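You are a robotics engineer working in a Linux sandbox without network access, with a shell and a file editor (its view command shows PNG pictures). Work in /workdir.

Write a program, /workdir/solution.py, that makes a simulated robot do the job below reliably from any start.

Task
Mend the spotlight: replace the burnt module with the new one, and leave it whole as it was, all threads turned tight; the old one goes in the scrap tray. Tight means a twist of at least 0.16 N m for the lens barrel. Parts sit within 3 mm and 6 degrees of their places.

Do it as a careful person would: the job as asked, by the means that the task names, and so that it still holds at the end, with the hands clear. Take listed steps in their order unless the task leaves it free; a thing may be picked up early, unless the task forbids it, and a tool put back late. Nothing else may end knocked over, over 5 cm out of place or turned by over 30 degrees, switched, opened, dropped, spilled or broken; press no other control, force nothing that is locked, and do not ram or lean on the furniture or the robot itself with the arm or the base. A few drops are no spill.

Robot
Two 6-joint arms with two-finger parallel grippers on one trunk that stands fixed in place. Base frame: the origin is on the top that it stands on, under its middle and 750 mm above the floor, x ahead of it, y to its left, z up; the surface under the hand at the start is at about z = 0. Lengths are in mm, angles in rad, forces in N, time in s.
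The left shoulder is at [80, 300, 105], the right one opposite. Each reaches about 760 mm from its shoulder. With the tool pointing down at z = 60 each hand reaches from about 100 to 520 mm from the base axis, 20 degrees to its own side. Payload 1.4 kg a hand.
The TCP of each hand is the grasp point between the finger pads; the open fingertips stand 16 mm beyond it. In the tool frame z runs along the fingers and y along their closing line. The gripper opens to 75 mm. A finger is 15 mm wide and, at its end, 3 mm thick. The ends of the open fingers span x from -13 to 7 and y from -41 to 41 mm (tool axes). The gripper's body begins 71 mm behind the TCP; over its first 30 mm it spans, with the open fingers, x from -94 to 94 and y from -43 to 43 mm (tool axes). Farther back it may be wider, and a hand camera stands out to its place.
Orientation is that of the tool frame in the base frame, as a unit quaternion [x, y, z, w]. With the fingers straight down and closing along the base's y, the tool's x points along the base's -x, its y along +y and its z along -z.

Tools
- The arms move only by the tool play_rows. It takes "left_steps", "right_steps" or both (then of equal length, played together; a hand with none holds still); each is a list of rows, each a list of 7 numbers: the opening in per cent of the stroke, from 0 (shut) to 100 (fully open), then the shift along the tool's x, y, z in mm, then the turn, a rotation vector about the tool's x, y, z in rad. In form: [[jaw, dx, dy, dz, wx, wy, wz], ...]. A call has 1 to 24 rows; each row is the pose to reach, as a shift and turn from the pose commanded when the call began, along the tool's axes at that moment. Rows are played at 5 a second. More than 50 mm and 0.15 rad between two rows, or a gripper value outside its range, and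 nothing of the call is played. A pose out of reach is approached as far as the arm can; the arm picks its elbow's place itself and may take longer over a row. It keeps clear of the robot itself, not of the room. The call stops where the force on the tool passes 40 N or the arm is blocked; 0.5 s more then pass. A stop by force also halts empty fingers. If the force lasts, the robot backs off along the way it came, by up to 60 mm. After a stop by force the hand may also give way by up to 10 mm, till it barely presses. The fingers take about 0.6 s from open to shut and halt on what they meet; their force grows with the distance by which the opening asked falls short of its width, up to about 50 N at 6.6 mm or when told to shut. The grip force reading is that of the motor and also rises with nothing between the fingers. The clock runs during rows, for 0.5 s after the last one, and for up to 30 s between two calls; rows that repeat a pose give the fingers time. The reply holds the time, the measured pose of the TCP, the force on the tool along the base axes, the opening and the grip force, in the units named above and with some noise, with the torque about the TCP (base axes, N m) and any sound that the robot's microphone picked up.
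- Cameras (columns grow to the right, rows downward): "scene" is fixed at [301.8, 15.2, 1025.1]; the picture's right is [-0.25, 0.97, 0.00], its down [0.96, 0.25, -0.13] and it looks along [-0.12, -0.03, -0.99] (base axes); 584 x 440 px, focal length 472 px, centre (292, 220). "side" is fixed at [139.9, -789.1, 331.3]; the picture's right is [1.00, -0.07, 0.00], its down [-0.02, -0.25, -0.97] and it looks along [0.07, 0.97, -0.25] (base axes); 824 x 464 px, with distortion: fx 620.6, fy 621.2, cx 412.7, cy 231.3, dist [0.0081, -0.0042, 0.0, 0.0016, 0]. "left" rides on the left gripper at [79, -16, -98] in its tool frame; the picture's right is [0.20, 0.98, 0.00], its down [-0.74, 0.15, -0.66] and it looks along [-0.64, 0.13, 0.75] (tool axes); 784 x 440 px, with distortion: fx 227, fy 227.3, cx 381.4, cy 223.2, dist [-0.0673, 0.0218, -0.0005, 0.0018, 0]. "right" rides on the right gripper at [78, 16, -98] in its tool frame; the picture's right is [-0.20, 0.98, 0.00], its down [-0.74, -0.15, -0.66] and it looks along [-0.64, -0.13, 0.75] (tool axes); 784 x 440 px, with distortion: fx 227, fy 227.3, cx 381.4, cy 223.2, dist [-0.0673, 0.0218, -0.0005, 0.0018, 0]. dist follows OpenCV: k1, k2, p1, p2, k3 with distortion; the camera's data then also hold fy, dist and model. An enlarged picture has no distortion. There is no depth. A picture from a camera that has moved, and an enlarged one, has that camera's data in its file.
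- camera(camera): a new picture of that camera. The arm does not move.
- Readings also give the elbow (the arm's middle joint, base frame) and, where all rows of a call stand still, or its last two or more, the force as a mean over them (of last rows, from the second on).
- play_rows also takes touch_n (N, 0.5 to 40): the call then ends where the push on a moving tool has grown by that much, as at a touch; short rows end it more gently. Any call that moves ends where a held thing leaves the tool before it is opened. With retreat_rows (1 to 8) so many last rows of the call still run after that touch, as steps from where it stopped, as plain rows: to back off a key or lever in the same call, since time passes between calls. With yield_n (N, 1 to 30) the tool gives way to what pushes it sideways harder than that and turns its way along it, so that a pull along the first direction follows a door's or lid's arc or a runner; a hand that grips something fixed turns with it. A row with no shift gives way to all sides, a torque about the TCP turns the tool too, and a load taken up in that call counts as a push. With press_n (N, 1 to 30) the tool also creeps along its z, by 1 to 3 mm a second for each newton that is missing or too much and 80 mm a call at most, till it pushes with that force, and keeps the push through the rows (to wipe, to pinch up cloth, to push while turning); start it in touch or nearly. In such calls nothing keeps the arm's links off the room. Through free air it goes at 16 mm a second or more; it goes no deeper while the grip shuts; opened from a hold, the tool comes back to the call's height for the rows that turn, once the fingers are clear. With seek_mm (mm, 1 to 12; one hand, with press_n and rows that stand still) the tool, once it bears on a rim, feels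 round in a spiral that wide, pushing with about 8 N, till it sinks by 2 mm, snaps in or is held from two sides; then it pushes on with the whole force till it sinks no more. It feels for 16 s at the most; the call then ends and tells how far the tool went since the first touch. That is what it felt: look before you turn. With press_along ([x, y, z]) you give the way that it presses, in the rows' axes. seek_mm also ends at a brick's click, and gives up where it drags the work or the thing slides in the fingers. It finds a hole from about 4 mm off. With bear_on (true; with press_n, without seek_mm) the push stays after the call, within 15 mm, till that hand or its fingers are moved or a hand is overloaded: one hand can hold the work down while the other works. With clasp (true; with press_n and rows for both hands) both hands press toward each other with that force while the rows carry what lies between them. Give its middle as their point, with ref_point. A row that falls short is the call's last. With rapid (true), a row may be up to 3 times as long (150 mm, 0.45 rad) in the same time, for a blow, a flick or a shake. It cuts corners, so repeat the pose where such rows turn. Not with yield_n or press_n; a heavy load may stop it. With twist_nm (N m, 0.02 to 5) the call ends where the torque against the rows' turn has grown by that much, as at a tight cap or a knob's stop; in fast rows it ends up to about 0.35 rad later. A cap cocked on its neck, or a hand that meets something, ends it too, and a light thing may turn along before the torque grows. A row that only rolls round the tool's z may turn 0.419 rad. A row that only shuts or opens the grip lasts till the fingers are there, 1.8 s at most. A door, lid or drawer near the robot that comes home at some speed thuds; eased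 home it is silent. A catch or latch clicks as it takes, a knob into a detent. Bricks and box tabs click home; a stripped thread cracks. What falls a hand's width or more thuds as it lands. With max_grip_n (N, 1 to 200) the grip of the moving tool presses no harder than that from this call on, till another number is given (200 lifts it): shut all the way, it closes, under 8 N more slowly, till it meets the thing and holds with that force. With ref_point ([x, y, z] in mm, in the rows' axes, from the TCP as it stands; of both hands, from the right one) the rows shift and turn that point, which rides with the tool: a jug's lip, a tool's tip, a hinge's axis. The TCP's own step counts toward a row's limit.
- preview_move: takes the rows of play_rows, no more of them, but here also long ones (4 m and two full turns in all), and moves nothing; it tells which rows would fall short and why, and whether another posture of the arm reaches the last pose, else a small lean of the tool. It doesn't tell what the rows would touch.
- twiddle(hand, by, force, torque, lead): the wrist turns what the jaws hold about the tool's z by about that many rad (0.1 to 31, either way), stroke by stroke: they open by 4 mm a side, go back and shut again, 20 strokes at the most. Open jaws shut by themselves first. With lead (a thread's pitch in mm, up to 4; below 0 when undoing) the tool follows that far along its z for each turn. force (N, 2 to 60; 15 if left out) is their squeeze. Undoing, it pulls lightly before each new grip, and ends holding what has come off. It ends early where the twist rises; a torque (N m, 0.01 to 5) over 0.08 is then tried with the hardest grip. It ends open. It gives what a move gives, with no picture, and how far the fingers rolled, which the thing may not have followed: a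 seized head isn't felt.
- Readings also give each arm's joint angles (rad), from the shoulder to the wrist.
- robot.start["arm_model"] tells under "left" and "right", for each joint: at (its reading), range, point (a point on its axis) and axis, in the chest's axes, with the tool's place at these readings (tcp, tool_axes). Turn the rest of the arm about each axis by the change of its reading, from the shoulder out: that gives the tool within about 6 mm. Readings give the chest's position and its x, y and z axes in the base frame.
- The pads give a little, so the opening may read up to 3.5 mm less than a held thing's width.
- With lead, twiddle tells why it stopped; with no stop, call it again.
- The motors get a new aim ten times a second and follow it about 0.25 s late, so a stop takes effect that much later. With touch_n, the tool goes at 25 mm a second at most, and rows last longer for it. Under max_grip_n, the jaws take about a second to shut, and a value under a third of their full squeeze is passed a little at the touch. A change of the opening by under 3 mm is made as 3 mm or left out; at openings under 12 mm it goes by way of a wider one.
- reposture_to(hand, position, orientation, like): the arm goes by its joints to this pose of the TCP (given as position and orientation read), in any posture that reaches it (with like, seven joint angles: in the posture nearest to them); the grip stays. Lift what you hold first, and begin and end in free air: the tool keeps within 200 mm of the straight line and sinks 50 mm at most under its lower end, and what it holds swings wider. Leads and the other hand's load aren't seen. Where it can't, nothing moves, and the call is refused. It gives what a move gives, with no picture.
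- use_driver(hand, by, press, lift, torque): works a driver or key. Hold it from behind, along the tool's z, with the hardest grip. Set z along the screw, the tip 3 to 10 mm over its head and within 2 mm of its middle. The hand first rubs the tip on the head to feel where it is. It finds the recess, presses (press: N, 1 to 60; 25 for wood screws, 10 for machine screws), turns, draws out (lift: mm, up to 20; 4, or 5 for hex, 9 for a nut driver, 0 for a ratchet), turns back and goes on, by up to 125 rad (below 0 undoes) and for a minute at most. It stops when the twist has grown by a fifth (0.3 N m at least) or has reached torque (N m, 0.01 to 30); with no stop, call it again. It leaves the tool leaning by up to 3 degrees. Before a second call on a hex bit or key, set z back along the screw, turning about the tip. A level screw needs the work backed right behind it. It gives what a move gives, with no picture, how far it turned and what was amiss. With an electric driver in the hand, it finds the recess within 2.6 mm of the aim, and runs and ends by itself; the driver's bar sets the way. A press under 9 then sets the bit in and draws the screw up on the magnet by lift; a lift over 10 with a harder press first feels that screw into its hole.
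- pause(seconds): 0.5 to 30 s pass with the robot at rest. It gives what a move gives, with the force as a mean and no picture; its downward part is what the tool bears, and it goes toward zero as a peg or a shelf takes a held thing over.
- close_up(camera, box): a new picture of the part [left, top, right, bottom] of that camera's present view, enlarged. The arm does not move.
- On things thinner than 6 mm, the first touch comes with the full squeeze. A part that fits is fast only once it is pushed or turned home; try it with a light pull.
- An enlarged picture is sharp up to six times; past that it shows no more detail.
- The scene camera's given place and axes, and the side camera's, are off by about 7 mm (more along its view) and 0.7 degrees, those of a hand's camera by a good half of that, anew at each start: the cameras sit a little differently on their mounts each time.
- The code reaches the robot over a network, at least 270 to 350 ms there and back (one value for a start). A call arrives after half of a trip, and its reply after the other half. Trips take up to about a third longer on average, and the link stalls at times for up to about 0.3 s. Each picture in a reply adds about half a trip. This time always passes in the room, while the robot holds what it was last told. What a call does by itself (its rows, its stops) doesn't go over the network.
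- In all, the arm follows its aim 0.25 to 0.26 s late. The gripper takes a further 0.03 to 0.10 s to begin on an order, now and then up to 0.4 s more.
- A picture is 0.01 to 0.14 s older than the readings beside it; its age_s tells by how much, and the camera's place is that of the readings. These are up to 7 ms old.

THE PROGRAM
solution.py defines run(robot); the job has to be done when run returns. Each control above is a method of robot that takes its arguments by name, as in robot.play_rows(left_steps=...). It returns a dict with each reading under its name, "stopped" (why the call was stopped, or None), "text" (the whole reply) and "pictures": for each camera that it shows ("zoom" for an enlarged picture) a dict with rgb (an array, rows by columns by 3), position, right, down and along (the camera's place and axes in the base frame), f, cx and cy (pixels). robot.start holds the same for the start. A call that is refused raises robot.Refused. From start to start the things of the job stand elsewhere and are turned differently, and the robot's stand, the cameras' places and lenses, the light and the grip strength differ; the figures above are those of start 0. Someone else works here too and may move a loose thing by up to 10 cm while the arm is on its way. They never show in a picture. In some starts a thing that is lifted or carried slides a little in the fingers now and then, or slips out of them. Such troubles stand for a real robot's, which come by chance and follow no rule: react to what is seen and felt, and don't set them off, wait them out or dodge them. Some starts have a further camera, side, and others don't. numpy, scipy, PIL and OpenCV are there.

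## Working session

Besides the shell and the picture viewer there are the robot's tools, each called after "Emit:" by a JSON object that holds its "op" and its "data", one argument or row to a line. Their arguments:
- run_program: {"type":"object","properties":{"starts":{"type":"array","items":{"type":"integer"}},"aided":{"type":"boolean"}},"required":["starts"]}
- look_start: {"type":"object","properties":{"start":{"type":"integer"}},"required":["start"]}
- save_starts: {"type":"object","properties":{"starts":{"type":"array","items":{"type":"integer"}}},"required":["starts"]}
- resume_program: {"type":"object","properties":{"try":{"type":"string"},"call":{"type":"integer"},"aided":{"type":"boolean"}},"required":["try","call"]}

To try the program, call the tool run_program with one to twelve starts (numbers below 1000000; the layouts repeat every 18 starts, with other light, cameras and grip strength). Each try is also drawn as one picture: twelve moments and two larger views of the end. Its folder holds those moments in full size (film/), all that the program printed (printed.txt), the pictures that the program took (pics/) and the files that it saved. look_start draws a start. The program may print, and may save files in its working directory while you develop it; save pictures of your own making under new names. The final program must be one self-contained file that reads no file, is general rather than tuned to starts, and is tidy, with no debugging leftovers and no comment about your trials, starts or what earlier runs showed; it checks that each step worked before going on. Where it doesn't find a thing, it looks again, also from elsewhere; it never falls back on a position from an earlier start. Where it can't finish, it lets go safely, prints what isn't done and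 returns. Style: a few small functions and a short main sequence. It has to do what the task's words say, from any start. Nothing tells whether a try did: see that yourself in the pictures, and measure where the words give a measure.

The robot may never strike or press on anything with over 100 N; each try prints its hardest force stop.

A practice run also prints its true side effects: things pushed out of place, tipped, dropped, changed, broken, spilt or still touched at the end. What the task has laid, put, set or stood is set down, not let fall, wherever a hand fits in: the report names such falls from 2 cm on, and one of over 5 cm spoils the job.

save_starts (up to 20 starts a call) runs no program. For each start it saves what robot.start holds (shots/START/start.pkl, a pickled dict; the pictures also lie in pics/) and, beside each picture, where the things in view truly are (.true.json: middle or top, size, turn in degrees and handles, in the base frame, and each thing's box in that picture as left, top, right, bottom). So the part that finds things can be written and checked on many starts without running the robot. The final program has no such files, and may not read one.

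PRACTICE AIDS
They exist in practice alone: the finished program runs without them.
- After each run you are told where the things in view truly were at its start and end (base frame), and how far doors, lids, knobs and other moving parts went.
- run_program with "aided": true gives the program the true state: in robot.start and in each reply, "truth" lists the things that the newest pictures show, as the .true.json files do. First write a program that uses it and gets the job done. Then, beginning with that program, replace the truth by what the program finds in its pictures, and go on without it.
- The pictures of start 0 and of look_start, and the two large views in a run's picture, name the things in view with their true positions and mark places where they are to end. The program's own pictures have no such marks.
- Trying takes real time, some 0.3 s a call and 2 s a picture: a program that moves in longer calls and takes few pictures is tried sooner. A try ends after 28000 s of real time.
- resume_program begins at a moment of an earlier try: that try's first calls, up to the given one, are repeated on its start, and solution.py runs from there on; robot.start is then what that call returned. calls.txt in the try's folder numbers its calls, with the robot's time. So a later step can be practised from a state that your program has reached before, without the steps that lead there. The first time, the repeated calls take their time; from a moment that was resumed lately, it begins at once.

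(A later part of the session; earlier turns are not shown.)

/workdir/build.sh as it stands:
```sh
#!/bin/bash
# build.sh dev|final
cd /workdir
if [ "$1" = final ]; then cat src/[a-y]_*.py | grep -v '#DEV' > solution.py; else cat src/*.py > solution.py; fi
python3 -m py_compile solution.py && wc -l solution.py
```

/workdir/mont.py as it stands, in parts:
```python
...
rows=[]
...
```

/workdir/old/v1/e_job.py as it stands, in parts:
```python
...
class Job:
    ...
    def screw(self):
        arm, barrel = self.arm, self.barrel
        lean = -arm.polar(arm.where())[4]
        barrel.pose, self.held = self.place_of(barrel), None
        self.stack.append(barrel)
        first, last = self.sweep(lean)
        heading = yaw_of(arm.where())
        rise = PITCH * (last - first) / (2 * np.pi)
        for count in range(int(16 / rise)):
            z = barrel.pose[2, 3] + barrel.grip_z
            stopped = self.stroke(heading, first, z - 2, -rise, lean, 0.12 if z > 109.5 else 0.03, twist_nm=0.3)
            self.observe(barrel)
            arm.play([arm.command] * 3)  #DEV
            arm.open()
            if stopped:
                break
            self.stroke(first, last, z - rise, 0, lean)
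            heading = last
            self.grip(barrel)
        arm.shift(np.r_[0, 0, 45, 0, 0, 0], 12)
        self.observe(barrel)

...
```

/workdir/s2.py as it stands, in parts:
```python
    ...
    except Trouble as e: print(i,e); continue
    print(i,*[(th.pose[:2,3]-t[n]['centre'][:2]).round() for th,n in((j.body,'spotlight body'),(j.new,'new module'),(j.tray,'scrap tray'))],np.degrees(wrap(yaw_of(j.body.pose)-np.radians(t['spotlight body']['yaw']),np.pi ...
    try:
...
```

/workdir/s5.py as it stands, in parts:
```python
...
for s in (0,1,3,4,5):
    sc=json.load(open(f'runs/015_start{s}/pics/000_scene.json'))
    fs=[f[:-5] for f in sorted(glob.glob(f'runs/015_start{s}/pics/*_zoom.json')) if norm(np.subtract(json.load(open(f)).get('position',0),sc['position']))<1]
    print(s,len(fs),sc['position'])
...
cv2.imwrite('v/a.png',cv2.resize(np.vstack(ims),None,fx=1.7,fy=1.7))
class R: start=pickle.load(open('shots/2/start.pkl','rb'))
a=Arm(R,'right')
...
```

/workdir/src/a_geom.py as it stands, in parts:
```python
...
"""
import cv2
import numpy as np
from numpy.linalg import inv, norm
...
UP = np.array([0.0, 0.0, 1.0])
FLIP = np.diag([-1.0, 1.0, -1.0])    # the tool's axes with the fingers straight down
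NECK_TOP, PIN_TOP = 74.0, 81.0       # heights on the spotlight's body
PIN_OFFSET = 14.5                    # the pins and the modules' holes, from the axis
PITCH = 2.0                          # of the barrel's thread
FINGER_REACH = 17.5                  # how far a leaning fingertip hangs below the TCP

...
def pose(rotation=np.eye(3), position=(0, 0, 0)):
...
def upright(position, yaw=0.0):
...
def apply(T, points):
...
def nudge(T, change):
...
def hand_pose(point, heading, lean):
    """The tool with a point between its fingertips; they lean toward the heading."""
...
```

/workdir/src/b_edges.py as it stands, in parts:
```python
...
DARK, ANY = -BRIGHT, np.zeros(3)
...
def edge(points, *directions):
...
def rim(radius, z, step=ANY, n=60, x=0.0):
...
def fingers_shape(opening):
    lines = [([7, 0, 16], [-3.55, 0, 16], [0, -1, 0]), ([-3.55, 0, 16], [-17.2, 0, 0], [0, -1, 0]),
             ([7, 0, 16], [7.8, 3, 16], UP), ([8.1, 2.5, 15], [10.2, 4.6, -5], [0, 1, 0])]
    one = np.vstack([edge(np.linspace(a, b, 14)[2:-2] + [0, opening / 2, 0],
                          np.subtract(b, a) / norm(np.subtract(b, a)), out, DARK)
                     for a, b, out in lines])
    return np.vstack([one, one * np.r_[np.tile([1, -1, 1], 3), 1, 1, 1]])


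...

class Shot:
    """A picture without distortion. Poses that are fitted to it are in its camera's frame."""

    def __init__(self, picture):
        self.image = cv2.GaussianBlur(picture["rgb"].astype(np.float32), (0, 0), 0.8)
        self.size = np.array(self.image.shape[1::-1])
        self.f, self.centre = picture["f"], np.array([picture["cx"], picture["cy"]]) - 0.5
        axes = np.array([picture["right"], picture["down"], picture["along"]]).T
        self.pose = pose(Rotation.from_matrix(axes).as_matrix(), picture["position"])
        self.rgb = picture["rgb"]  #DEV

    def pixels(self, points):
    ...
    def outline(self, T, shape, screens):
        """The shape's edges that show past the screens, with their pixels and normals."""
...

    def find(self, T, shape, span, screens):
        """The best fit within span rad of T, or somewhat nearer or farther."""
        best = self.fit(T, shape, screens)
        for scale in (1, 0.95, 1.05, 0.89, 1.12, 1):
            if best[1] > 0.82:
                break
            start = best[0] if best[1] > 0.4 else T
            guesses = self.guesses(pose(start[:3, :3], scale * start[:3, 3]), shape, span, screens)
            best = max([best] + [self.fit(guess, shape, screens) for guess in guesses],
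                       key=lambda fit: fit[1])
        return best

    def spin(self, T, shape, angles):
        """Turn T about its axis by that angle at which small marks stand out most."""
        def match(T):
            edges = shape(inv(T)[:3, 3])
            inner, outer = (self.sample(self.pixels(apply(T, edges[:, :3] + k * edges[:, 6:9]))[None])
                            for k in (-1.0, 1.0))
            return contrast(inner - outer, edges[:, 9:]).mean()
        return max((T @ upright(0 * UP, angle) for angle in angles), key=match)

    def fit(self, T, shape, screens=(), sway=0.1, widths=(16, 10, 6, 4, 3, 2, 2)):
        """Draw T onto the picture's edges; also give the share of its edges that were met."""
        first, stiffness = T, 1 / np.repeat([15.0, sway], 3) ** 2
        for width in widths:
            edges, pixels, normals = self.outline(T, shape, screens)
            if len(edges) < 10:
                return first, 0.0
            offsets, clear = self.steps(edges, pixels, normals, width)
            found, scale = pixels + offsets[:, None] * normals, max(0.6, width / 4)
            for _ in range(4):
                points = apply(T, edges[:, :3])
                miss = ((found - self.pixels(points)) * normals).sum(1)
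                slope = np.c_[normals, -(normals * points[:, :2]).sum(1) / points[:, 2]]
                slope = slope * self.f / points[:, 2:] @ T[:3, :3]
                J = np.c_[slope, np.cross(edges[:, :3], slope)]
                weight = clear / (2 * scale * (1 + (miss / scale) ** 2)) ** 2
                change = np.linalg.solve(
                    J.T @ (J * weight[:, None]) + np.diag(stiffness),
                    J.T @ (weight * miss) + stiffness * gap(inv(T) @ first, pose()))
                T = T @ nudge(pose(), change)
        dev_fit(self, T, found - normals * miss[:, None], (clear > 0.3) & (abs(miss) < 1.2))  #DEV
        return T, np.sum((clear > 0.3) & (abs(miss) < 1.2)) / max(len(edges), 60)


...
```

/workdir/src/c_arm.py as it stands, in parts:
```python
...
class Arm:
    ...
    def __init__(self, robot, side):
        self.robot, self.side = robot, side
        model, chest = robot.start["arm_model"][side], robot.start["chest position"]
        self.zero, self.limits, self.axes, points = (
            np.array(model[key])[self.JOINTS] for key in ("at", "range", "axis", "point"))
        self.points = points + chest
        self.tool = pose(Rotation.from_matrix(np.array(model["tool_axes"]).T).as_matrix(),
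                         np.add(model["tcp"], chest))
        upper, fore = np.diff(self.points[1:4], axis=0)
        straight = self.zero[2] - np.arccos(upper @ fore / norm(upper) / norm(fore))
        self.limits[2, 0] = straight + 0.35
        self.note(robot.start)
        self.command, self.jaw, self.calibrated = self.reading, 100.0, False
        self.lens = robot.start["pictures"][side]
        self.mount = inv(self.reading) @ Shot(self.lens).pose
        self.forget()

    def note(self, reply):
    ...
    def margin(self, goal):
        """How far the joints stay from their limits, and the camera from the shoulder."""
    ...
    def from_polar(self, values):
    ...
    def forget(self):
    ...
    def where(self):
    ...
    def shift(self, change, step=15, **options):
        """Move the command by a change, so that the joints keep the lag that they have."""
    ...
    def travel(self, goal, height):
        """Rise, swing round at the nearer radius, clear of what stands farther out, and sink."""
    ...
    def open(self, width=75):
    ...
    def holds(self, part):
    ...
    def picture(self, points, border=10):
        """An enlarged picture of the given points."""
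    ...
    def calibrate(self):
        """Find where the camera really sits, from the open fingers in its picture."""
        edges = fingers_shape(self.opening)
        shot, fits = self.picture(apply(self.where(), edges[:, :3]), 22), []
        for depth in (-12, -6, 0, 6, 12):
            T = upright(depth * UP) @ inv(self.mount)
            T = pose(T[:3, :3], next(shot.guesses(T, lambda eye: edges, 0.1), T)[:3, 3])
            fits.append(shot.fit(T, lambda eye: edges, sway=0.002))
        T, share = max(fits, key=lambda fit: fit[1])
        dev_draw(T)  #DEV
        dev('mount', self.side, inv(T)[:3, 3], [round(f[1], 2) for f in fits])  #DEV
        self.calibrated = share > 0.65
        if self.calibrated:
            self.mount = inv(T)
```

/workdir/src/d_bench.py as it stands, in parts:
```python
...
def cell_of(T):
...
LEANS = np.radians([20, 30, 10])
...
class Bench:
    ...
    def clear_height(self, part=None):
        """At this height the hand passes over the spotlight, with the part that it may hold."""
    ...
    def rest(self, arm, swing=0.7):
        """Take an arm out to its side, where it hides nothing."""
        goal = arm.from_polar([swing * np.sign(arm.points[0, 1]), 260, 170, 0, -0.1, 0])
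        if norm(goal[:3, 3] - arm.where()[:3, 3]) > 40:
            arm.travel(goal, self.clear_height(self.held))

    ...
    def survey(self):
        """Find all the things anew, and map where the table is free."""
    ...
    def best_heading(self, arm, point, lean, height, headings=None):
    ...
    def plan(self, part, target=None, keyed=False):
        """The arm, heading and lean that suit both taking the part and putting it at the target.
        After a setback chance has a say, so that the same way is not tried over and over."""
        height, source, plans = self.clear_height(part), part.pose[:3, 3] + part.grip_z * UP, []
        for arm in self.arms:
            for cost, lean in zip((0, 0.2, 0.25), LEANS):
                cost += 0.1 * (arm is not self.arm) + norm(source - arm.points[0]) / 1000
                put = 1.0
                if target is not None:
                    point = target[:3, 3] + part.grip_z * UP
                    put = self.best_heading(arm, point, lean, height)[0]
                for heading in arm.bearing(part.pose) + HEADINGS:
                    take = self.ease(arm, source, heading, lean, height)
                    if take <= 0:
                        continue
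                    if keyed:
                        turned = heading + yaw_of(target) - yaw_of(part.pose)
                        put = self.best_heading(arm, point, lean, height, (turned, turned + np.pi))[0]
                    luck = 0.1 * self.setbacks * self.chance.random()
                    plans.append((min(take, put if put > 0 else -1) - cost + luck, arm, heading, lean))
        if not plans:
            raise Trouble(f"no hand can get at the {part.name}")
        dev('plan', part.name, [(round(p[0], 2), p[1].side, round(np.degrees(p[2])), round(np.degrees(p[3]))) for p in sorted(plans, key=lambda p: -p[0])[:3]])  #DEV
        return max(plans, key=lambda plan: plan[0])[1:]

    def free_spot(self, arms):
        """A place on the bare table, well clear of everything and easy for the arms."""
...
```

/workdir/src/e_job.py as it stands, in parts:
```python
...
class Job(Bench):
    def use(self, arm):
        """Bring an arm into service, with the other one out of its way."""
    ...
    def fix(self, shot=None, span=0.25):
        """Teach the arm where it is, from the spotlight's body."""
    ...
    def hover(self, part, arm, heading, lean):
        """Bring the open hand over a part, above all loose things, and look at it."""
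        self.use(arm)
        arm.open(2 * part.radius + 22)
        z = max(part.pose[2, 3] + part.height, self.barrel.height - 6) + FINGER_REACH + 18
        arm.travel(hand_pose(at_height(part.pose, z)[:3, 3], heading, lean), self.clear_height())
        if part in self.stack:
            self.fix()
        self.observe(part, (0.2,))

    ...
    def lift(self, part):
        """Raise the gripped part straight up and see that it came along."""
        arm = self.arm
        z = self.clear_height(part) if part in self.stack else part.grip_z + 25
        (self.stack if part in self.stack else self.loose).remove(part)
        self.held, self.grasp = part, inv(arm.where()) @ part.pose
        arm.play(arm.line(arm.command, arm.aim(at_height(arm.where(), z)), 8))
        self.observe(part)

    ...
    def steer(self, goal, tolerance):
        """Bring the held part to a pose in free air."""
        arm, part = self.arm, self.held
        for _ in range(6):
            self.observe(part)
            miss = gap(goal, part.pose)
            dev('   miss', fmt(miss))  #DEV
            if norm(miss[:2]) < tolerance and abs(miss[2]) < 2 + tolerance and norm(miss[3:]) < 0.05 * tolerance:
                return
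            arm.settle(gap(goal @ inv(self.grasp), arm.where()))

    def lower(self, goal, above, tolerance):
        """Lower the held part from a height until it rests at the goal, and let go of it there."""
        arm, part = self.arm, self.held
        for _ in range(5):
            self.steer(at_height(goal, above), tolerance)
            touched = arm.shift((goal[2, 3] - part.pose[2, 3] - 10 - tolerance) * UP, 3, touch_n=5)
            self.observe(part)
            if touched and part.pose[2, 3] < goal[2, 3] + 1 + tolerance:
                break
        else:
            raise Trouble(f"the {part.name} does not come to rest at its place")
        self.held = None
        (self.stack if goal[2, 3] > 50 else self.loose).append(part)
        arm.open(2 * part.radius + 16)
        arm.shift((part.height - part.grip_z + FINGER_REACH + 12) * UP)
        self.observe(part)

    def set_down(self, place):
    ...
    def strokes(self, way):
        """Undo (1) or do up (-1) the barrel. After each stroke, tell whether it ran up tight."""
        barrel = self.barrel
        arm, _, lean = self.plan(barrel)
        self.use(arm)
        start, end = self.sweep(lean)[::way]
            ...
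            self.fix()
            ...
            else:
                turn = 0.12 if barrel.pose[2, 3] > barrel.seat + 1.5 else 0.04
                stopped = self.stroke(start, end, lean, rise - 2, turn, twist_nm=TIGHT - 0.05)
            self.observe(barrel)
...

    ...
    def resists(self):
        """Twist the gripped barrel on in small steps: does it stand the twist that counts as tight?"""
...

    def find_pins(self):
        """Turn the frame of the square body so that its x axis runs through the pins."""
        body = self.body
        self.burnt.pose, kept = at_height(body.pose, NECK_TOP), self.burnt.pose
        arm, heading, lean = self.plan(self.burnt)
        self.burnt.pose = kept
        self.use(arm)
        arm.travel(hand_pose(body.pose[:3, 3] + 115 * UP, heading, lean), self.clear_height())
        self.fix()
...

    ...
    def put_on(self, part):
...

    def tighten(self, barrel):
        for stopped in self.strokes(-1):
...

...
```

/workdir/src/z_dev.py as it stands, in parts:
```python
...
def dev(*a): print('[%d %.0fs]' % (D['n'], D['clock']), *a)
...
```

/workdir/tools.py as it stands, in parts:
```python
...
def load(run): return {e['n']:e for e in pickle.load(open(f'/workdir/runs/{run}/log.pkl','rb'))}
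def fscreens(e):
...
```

```bash
cd /workdir && python3 mont.py v/a.png 3 620 runs/015_start1/p001.jpg runs/015_start3/p001.jpg runs/015_start4/p001.jpg runs/015_start1/p027.jpg runs/015_start4/p027.jpg runs/015_start3/p002.jpg
```

```text
(no output)
```

View /workdir/v/a.png

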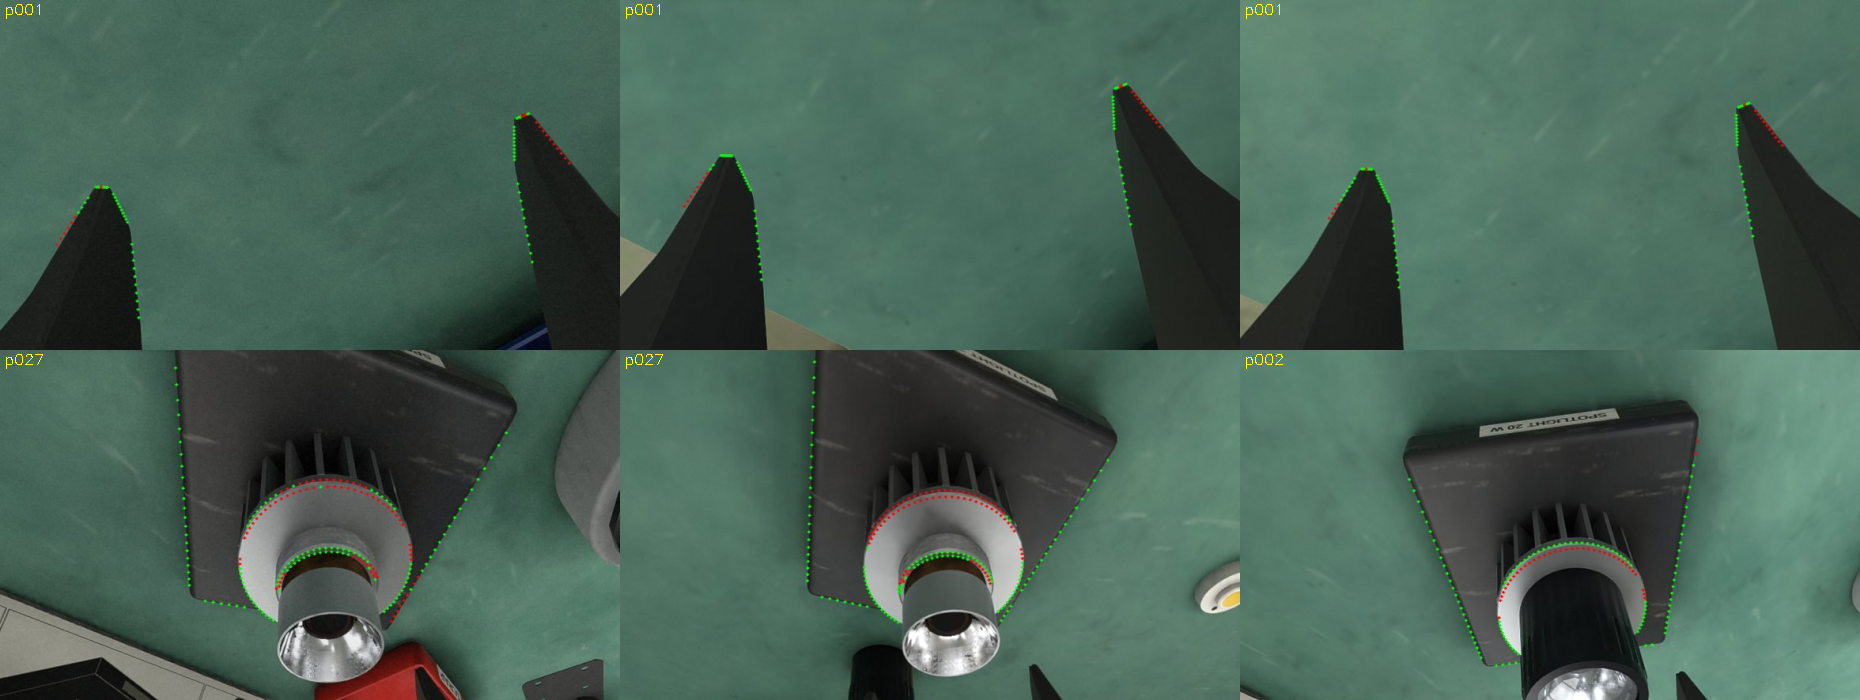

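```bash
cd /workdir && cat > ed.py <<'E'
def sub(path, a, b):
    path='/workdir/src/'+path; s=open(path).read(); assert s.count(a)==1,(path,a,s.count(a)); open(path,'w').write(s.replace(a,b))
def cut(path, a, b, new):
    path='/workdir/src/'+path; s=open(path).read(); i=s.index(a); j=s.index(b,i) if b else len(s); open(path,'w').write(s[:i]+new+s[j:])
E
python3 - <<'E'
from ed import *
sub('a_geom.py','''NECK_TOP, PIN_TOP = 74.0, 81.0       # heights on the spotlight's body
''','''NECK_TOP, PIN_TOP = 74.0, 81.0       # heights on the spotlight's body
THREAD_TOP = 68.0                    # where the barrel rests before its thread takes
''')
sub('a_geom.py','''FINGER_REACH = 17.5 ''','''TIGHT = 0.35                         # N m as read: the 0.16 asked for, and ample for joint friction
FINGER_REACH = 17.5 ''')
p='e_job.py'
sub(p,'''            if touched and part.pose[2, 3] < goal[2, 3] + 1 + tolerance:
                break
''','''            if touched and part.pose[2, 3] < goal[2, 3] + 1 + tolerance:
                break
            arm.shift((above - part.pose[2, 3]) * UP, 8)
''')
sub(p,"norm(miss[3:]) < 0.05 * tolerance","norm(miss[3:]) < 0.025 + tolerance / 200")
sub(p,"else 0.04\n","else 0.03\n")
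sub(p,'''{part.name}")
        
    def lift''','''{part.name}")

    def lift''')
sub(p,"        self.held, self.grasp = part, inv(arm.where()) @ part.pose\n","        self.held, self.grasp, self.lost = part, inv(arm.where()) @ part.pose, None\n")
cut(p,"    def find_pins(self):","        self.fix()\n        shot = arm.picture(apply(body.pose, rim(24",'''    def find_pins(self):
        """Turn the frame of the square body so that its x axis runs through the pins."""
        body, point = self.body, self.body.pose[:3, 3] + 115 * UP
        ways = {arm: self.best_heading(arm, point, LEANS[0], 130) for arm in self.arms}
        arm = max(ways, key=lambda arm: ways[arm][0] + 0.3 * (arm is self.arm))
        self.use(arm)
        arm.travel(hand_pose(point, ways[arm][1], LEANS[0]), self.clear_height())
''')
cut(p,"    def tighten(self, barrel):",None,'''    def screw_on(self, barrel):
        self.put_on(barrel)
        for stopped in self.strokes(-1):
            if stopped and barrel.pose[2, 3] < barrel.seat + 1 and self.resists():
                return self.arm.open()

    def recover(self):
        """After a setback: see whether the hand still holds its part, and take the arm away."""
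        arm, part = self.arm, self.held
        if self.lost in self.stack:
            self.stack.remove(self.lost)
            self.loose.append(self.lost)
        if arm:
            arm.note(self.robot.pause(seconds=1))
            if part and not arm.holds(part):
                self.held, self.lost = None, part
                self.loose.append(part)
            if not self.held:
                arm.open(arm.opening + 16)
            self.rest(arm)
            arm.forget()

    def attempt(self, step, part):
        """Do a step, beginning with a fresh look and an empty hand; tell whether it worked."""
        dev('STEP', step.__name__, part.name)  #DEV
        for self.setbacks in range(6):
            try:
                if self.setbacks:
                    self.recover()
                self.survey()
                if self.held:
                    self.set_down(self.free_spot(self.arms))
                    self.survey()
                step(part)
                return True
            except (Trouble, self.robot.Refused) as trouble:
                dev('TROUBLE', trouble)  #DEV
                print(f"Setback: {trouble}")
        return False

    def give_up(self):
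        """Take the arm aside, and there put down what it may still hold."""
        with suppress(Trouble, self.robot.Refused):
            self.recover()
            if self.held and self.arm.shift(-180 * UP, 4, touch_n=5):
                self.arm.open()
                self.arm.shift(80 * UP)


def run(robot):
    job = Job(robot)
    steps = [(job.take_off, job.barrel), (job.take_off, job.cup), (job.scrap, job.burnt),
             (job.put_on, job.new), (job.put_on, job.cup), (job.screw_on, job.barrel),
             (job.scrap, job.burnt)]    # the last step only makes sure of it
    while steps and job.attempt(*steps[0]):
        steps.pop(0)
    if steps:
        job.give_up()
        print("Not done:", ", ".join(f"{step.__name__} {part.name}" for step, part in steps))
''')
sub('a_geom.py','import cv2\n','from contextlib import suppress\n\nimport cv2\n')
sub('d_bench.py','260, 170, 0, -0.1, 0]','260, 160, 0, -0.05, 0]')
cut('b_edges.py','    def find(self, T','    def spin(','''    def find(self, T, shape, span, screens):
        """The best fit within span rad of T, or somewhat nearer or farther."""
        best, share = self.fit(T, shape, screens), lambda fit: fit[1]
        for scale in (1, 0.95, 1.05, 0.89, 1.12):
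            for reach, widths in ((span, WIDTHS), (0.02, WIDTHS[2:])):
                if best[1] > 0.82:
                    return best
                start = T if widths is WIDTHS else best[0]
                guesses = self.guesses(pose(start[:3, :3], scale * start[:3, 3]), shape, reach, screens)
                best = max([best] + [self.fit(guess, shape, screens, widths) for guess in guesses], key=share)
        return best

''')
sub('b_edges.py',"def fit(self, T, shape, screens=(), sway=0.1, widths=(16, 10, 6, 4, 3, 2, 2)):","def fit(self, T, shape, screens=(), widths=WIDTHS, sway=0.1):")
sub('b_edges.py',"class Shot:\n","WIDTHS = (16, 10, 6, 4, 3, 2, 2)    # pixels within which a fit seeks its edges, round by round\n\n\nclass Shot:\n")
E
./build.sh dev; cat > s6.py <<'E'
exec(open('tools.py').read())
class R: start=pickle.load(open('shots/2/start.pkl','rb'))
j=Job(R); a=j.arms[0]
print('rest margin',a.margin(a.from_polar([-.7,260,160,0,-.05,0])),'lookout',a.margin(a.from_polar([.3,240,180,.4,-.2,0])))
rng=np.random.default_rng(0); tot=[]
for s,n,stack in ((1,27,2),(4,27,2),(3,2,3),(5,39,1),(5,40,1),(0,2,3),(4,2,3),(3,42,2),(5,49,0),(1,35,1)):
    e=load(f'015_start{s}')[n]; shot=Shot(e['pic']); j.stack=[j.burnt,j.cup,j.barrel][:stack]; scr=fscreens(e)
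    t=e['truth']['spotlight body']; B=upright([*t['centre'][:2],0],np.radians(t['yaw'])); T0=inv(e['where']@e['mount'])@B
    res=[]; t0=time.time()
    for k in range(10):
        T=inv(nudge(e['where'],rng.normal(size=6)*[9,9,4,.03,.03,.03])@e['mount'])@B
        res.append(shot.find(T,j.spotlight_shape,.25,scr)[1])
    print(s,n,np.array(res),'%.2f s'%((time.time()-t0)/10)); tot+=res
print(np.mean(np.array(tot)>.8))
E
python3 s6.py
```

```text
1108 solution.py
rest margin 0.1207441779086571 lookout 0.16365203308286813
1 27 [0.94 0.93 0.94 0.94 0.94 0.94 0.94 0.94 0.94 0.94] 0.20 s
4 27 [0.63 0.91 0.91 0.91 0.91 0.91 0.91 0.91 0.91 0.91] 0.36 s
3 2 [0.94 0.94 0.94 0.97 0.94 0.94 0.94 0.94 0.94 0.94] 0.20 s
5 39 [0.92 0.85 0.92 0.91 0.91 0.86 0.92 0.91 0.92 0.92] 0.20 s
5 40 [0.85 0.86 0.9  0.86 0.88 0.87 0.89 0.91 0.9  0.91] 0.19 s
0 2 [0.92 0.92 0.92 0.92 0.92 0.92 0.92 0.92 0.92 0.92] 0.15 s
4 2 [0.9  0.9  0.9  0.9  0.9  0.9  0.73 0.9  0.9  0.9 ] 0.18 s
3 42 [0.95 0.95 0.95 0.96 0.95 0.95 0.95 0.95 0.95 0.95] 0.17 s
5 49 [0.95 0.95 0.95 0.95 0.95 0.95 0.95 0.95 0.95 0.95] 0.11 s
1 35 [0.95 0.95 0.95 0.95 0.95 0.95 0.95 0.95 0.96 0.95] 0.15 s
0.98
```

```bash
cd /workdir && cat > s7.py <<'E'
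exec(open('tools.py').read())
def model(eye,G):
    lines = [([7, 0, 16], [-3.55, 0, 16], [0, -1, 0]), ([-3.55, 0, 16], [-17.2, 0, 0], [0, -1, 0]),
             ([7, 0, 16], [7.8, 3, 16], UP), ([G['x0'], G['y0'], 15], [G['x1'], G['y1'], -5], [0, 1, 0])]
    one = np.vstack([edge(np.linspace(a, b, 14)[2:-2] + [0, 37.5, 0], np.subtract(b, a) / norm(np.subtract(b, a)), out, DARK) for a, b, out in lines])
    return np.vstack([one, one * np.r_[np.tile([1, -1, 1], 3), 1, 1, 1]])
V=[]
for s,n in ((0,1),(1,1),(3,1),(3,60),(4,1),(5,1),(5,38)):
    L=load(f'015_start{s}'); V.append((Shot(L[n]['pic']),inv(L[n+1]['mount']),L[n]['opening']))
G=dict(x0=8.1,y0=2.5,x1=10.2,y1=4.6)
for it in range(6):
    A=[];b=[]
    for s,T,o in V:
        E0=model(None,G); T,sh=s.fit(T,lambda e:E0,widths=(3,2,2),sway=.002); E,u,n=s.outline(T,lambda e:E0,()); assert len(E)==80
        d,q=s.steps(E,u,n,6); K=np.array([((s.pixels(apply(T,model(None,{**G,k:G[k]+1e-3})[:,:3]))-u)*n).sum(1)/1e-3 for k in G]).T
        A.append(K*q[:,None]); b.append(d*q); print(round(sh,2),o,end='; ')
    x=np.linalg.lstsq(np.vstack(A),np.concatenate(b),rcond=None)[0]
    for k,v in zip(G,x): G[k]+=v
    print({k:round(v,2) for k,v in G.items()})
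E
python3 s7.py
```

```text
0.86 75.0; 0.72 75.0; 0.75 75.0; 0.81 75.0; 0.78 75.0; 0.81 74.9; 0.89 74.9; {'x0': 7.95, 'y0': 2.73, 'x1': 8.19, 'y1': 6.06}
0.95 75.0; 0.91 75.0; 0.96 75.0; 0.95 75.0; 0.96 75.0; 0.99 74.9; 0.98 74.9; {'x0': 7.98, 'y0': 2.72, 'x1': 7.92, 'y1': 6.26}
0.96 75.0; 0.92 75.0; 0.96 75.0; 0.95 75.0; 0.96 75.0; 0.99 74.9; 0.96 74.9; {'x0': 7.94, 'y0': 2.76, 'x1': 7.84, 'y1': 6.33}
0.96 75.0; 0.94 75.0; 0.96 75.0; 0.95 75.0; 0.96 75.0; 0.99 74.9; 0.96 74.9; {'x0': 7.9, 'y0': 2.79, 'x1': 7.8, 'y1': 6.35}
0.96 75.0; 0.94 75.0; 0.98 75.0; 0.95 75.0; 0.96 75.0; 0.99 74.9; 0.96 74.9; {'x0': 7.89, 'y0': 2.79, 'x1': 7.77, 'y1': 6.38}
0.96 75.0; 0.94 75.0; 0.98 75.0; 0.96 75.0; 0.98 75.0; 0.99 74.9; 0.96 74.9; {'x0': 7.87, 'y0': 2.8, 'x1': 7.75, 'y1': 6.39}
```

```bash
cd /workdir && python3 - <<'E'
from ed import *
sub('b_edges.py',"([8.1, 2.5, 15], [10.2, 4.6, -5], [0, 1, 0])","([7.85, 2.8, 15], [7.8, 6.4, -5], [0, 1, 0])")
sub('c_arm.py',"share > 0.65","share > 0.7")
E
./build.sh dev; cat > s8.py <<'E'
exec(open('solution.py').read()); import json, glob
from PIL import Image
def pic(path):
    j=json.load(open(path+'.json')); j['rgb']=np.array(Image.open(path+'.png').convert('RGB')); return j
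dev_image=lambda *a:None
for s,loose in ((0,'barrel cup burnt new'),(1,'barrel cup burnt'),(4,'barrel cup burnt'),(5,'barrel cup new'),(2,'new')):
    sc=json.load(open(f'runs/015_start{s}/pics/000_scene.json'))
    fs=[f[:-5] for f in sorted(glob.glob(f'runs/015_start{s}/pics/*_zoom.json')) if norm(np.subtract(json.load(open(f)).get('position',0),sc['position']))<1]
    p=pic(fs[-1])
    class R:
        start=pickle.load(open(f'shots/{s}/start.pkl','rb'))
        def close_up(self,camera,box): return {'pictures':{'zoom':p}}
    j=Job(R()); j.rest=lambda a:None; j.loose=[getattr(j,n) for n in loose.split()]; j.stack=[]; t=time.time(); print('==',s)
    j.survey(); print(time.time()-t, j.burnt.pose is not None and j.in_tray[cell_of(j.burnt.pose)], j.free_spot(j.arms)[:2,3])
E
python3 s8.py
```

```text
1108 solution.py
== 0
[0 0s] find body 0.89200693 [226.  16.]
[0 0s] find tray 58.0 [247.53 289.79   0.  ]
[0 0s] find lens barrel 0.9958775 [366.  64.   0.] [52.29 55.71 54.23] next 0.4598971
[0 0s] find reflector cup 0.9017751 [370. 174.   0.] [49.76 59.91 54.58] next 0.78678113
[0 0s] find burnt module 0.95351976 [250. 288.   0.] [75.25 54.42 37.18] next 0.3535766
[0 0s] find new module 0.9808262 [ 182. -182.    0.] [206.87 197.4  165.34] next -0.10593122
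0.7179403305053711 True [170. 146.]
== 1
[0 0s] find body 0.8844769 [154. -78.]
[0 0s] find tray 57.575195 [206.95 125.1    0.  ]
[0 0s] find lens barrel 0.8939462 [ 308. -338.    0.] [46.84 50.29 48.64] next 0.37411672
[0 0s] find reflector cup 0.8152646 [ 242. -180.    0.] [48.27 60.2  53.72] next 0.8119391
[0 0s] find burnt module 0.95157146 [210. 124.   0.] [82.96 60.21 41.01] next 0.12849903
0.6490402221679688 True [254.  -6.]
== 4
[0 0s] find body 0.8598633 [ 276. -226.]
[0 0s] find tray 56.787598 [252.71 167.52   0.  ]
[0 0s] find lens barrel 0.75643885 [ 420. -256.    0.] [82.11 87.41 87.15] next 0.55529326
[0 0s] find reflector cup 0.90822077 [ 306. -380.    0.] [50.7  60.79 56.05] next 0.76645905
[0 0s] find burnt module 0.935241 [250. 164.   0.] [78.52 56.88 39.48] next 0.13672991
0.6444728374481201 True [210. -60.]
== 5
[0 0s] find body 0.88673234 [168.  -4.]
[0 0s] find tray 58.0 [263.71 233.     0.  ]
[0 0s] find lens barrel 0.7700911 [300. -80.   0.] [49.62 53.69 52.59] next 0.6076273
[0 0s] find reflector cup 0.9823755 [ 402. -150.    0.] [59.28 69.2  65.06] next 0.46216324
[0 0s] find new module 0.97532797 [ 294. -198.    0.] [191.16 186.79 150.42] next -0.008604888
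0.5994858741760254 False [326.  44.]
== 2
[0 0s] find body 0.8722387 [358. -56.]
[0 0s] find tray 58.0 [301.5  135.36   0.  ]
[0 0s] find new module 0.94896156 [ 352. -262.    0.] [178.64 174.95 147.52] next -0.084905185
0.45595383644104004 False [184. -64.]
```

Emit:
{"op": "save_starts", "data": {
  "starts": [18,19,20,21,22,23,24,25,26,27,28,29,30,31,32,33,34,35,36,37]
}}

```text
shots/18: start.pkl, pics/000_scene.true.json, pics/000_right.true.json, pics/000_left.true.json, pics/000_side.true.json
shots/19: start.pkl, pics/000_scene.true.json, pics/000_right.true.json, pics/000_left.true.json, pics/000_side.true.json
shots/20: start.pkl, pics/000_scene.true.json, pics/000_right.true.json, pics/000_left.true.json, pics/000_side.true.json
shots/21: start.pkl, pics/000_scene.true.json, pics/000_right.true.json, pics/000_left.true.json, pics/000_side.true.json
shots/22: start.pkl, pics/000_scene.true.json, pics/000_right.true.json, pics/000_left.true.json, pics/000_side.true.json
shots/23: start.pkl, pics/000_scene.true.json, pics/000_right.true.json, pics/000_left.true.json, pics/000_side.true.json
shots/24: start.pkl, pics/000_scene.true.json, pics/000_right.true.json, pics/000_left.true.json, pics/000_side.true.json
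shots/25: start.pkl, pics/000_scene.true.json, pics/000_right.true.json, pics/000_left.true.json, pics/000_side.true.json
shots/26: start.pkl, pics/000_scene.true.json, pics/000_right.true.json, pics/000_left.true.json, pics/000_side.true.json
shots/27: start.pkl, pics/000_scene.true.json, pics/000_right.true.json, pics/000_left.true.json, pics/000_side.true.json
shots/28: start.pkl, pics/000_scene.true.json, pics/000_right.true.json, pics/000_left.true.json, pics/000_side.true.json
shots/29: start.pkl, pics/000_scene.true.json, pics/000_right.true.json, pics/000_left.true.json, pics/000_side.true.json
shots/30: start.pkl, pics/000_scene.true.json, pics/000_right.true.json, pics/000_left.true.json, pics/000_side.true.json
shots/31: start.pkl, pics/000_scene.true.json, pics/000_right.true.json, pics/000_left.true.json, pics/000_side.true.json
shots/32: start.pkl, pics/000_scene.true.json, pics/000_right.true.json, pics/000_left.true.json, pics/000_side.true.json
shots/33: start.pkl, pics/000_scene.true.json, pics/000_right.true.json, pics/000_left.true.json, pics/000_side.true.json
shots/34: start.pkl, pics/000_scene.true.json, pics/000_right.true.json, pics/000_left.true.json, pics/000_side.true.json
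shots/35: start.pkl, pics/000_scene.true.json, pics/000_right.true.json, pics/000_left.true.json, pics/000_side.true.json
shots/36: start.pkl, pics/000_scene.true.json, pics/000_right.true.json, pics/000_left.true.json, pics/000_side.true.json
shots/37: start.pkl, pics/000_scene.true.json, pics/000_right.true.json, pics/000_left.true.json, pics/000_side.true.json
```

Emit:
{"op": "save_starts", "data": {
  "starts": [38,39,40,41,42,43,44,45,46,47,48,49,50,51,52,53,54,55,56,57]
}}

```text
shots/38: start.pkl, pics/000_scene.true.json, pics/000_right.true.json, pics/000_left.true.json, pics/000_side.true.json
shots/39: start.pkl, pics/000_scene.true.json, pics/000_right.true.json, pics/000_left.true.json, pics/000_side.true.json
shots/40: start.pkl, pics/000_scene.true.json, pics/000_right.true.json, pics/000_left.true.json, pics/000_side.true.json
shots/41: start.pkl, pics/000_scene.true.json, pics/000_right.true.json, pics/000_left.true.json, pics/000_side.true.json
shots/42: start.pkl, pics/000_scene.true.json, pics/000_right.true.json, pics/000_left.true.json, pics/000_side.true.json
shots/43: start.pkl, pics/000_scene.true.json, pics/000_right.true.json, pics/000_left.true.json, pics/000_side.true.json
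shots/44: start.pkl, pics/000_scene.true.json, pics/000_right.true.json, pics/000_left.true.json, pics/000_side.true.json
shots/45: start.pkl, pics/000_scene.true.json, pics/000_right.true.json, pics/000_left.true.json, pics/000_side.true.json
shots/46: start.pkl, pics/000_scene.true.json, pics/000_right.true.json, pics/000_left.true.json, pics/000_side.true.json
shots/47: start.pkl, pics/000_scene.true.json, pics/000_right.true.json, pics/000_left.true.json, pics/000_side.true.json
shots/48: start.pkl, pics/000_scene.true.json, pics/000_right.true.json, pics/000_left.true.json, pics/000_side.true.json
shots/49: start.pkl, pics/000_scene.true.json, pics/000_right.true.json, pics/000_left.true.json, pics/000_side.true.json
shots/50: start.pkl, pics/000_scene.true.json, pics/000_right.true.json, pics/000_left.true.json, pics/000_side.true.json
shots/51: start.pkl, pics/000_scene.true.json, pics/000_right.true.json, pics/000_left.true.json, pics/000_side.true.json
shots/52: start.pkl, pics/000_scene.true.json, pics/000_right.true.json, pics/000_left.true.json, pics/000_side.true.json
shots/53: start.pkl, pics/000_scene.true.json, pics/000_right.true.json, pics/000_left.true.json, pics/000_side.true.json
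shots/54: start.pkl, pics/000_scene.true.json, pics/000_right.true.json, pics/000_left.true.json, pics/000_side.true.json
shots/55: start.pkl, pics/000_scene.true.json, pics/000_right.true.json, pics/000_left.true.json, pics/000_side.true.json
shots/56: start.pkl, pics/000_scene.true.json, pics/000_right.true.json, pics/000_left.true.json, pics/000_side.true.json
shots/57: start.pkl, pics/000_scene.true.json, pics/000_right.true.json, pics/000_left.true.json, pics/000_side.true.json
```

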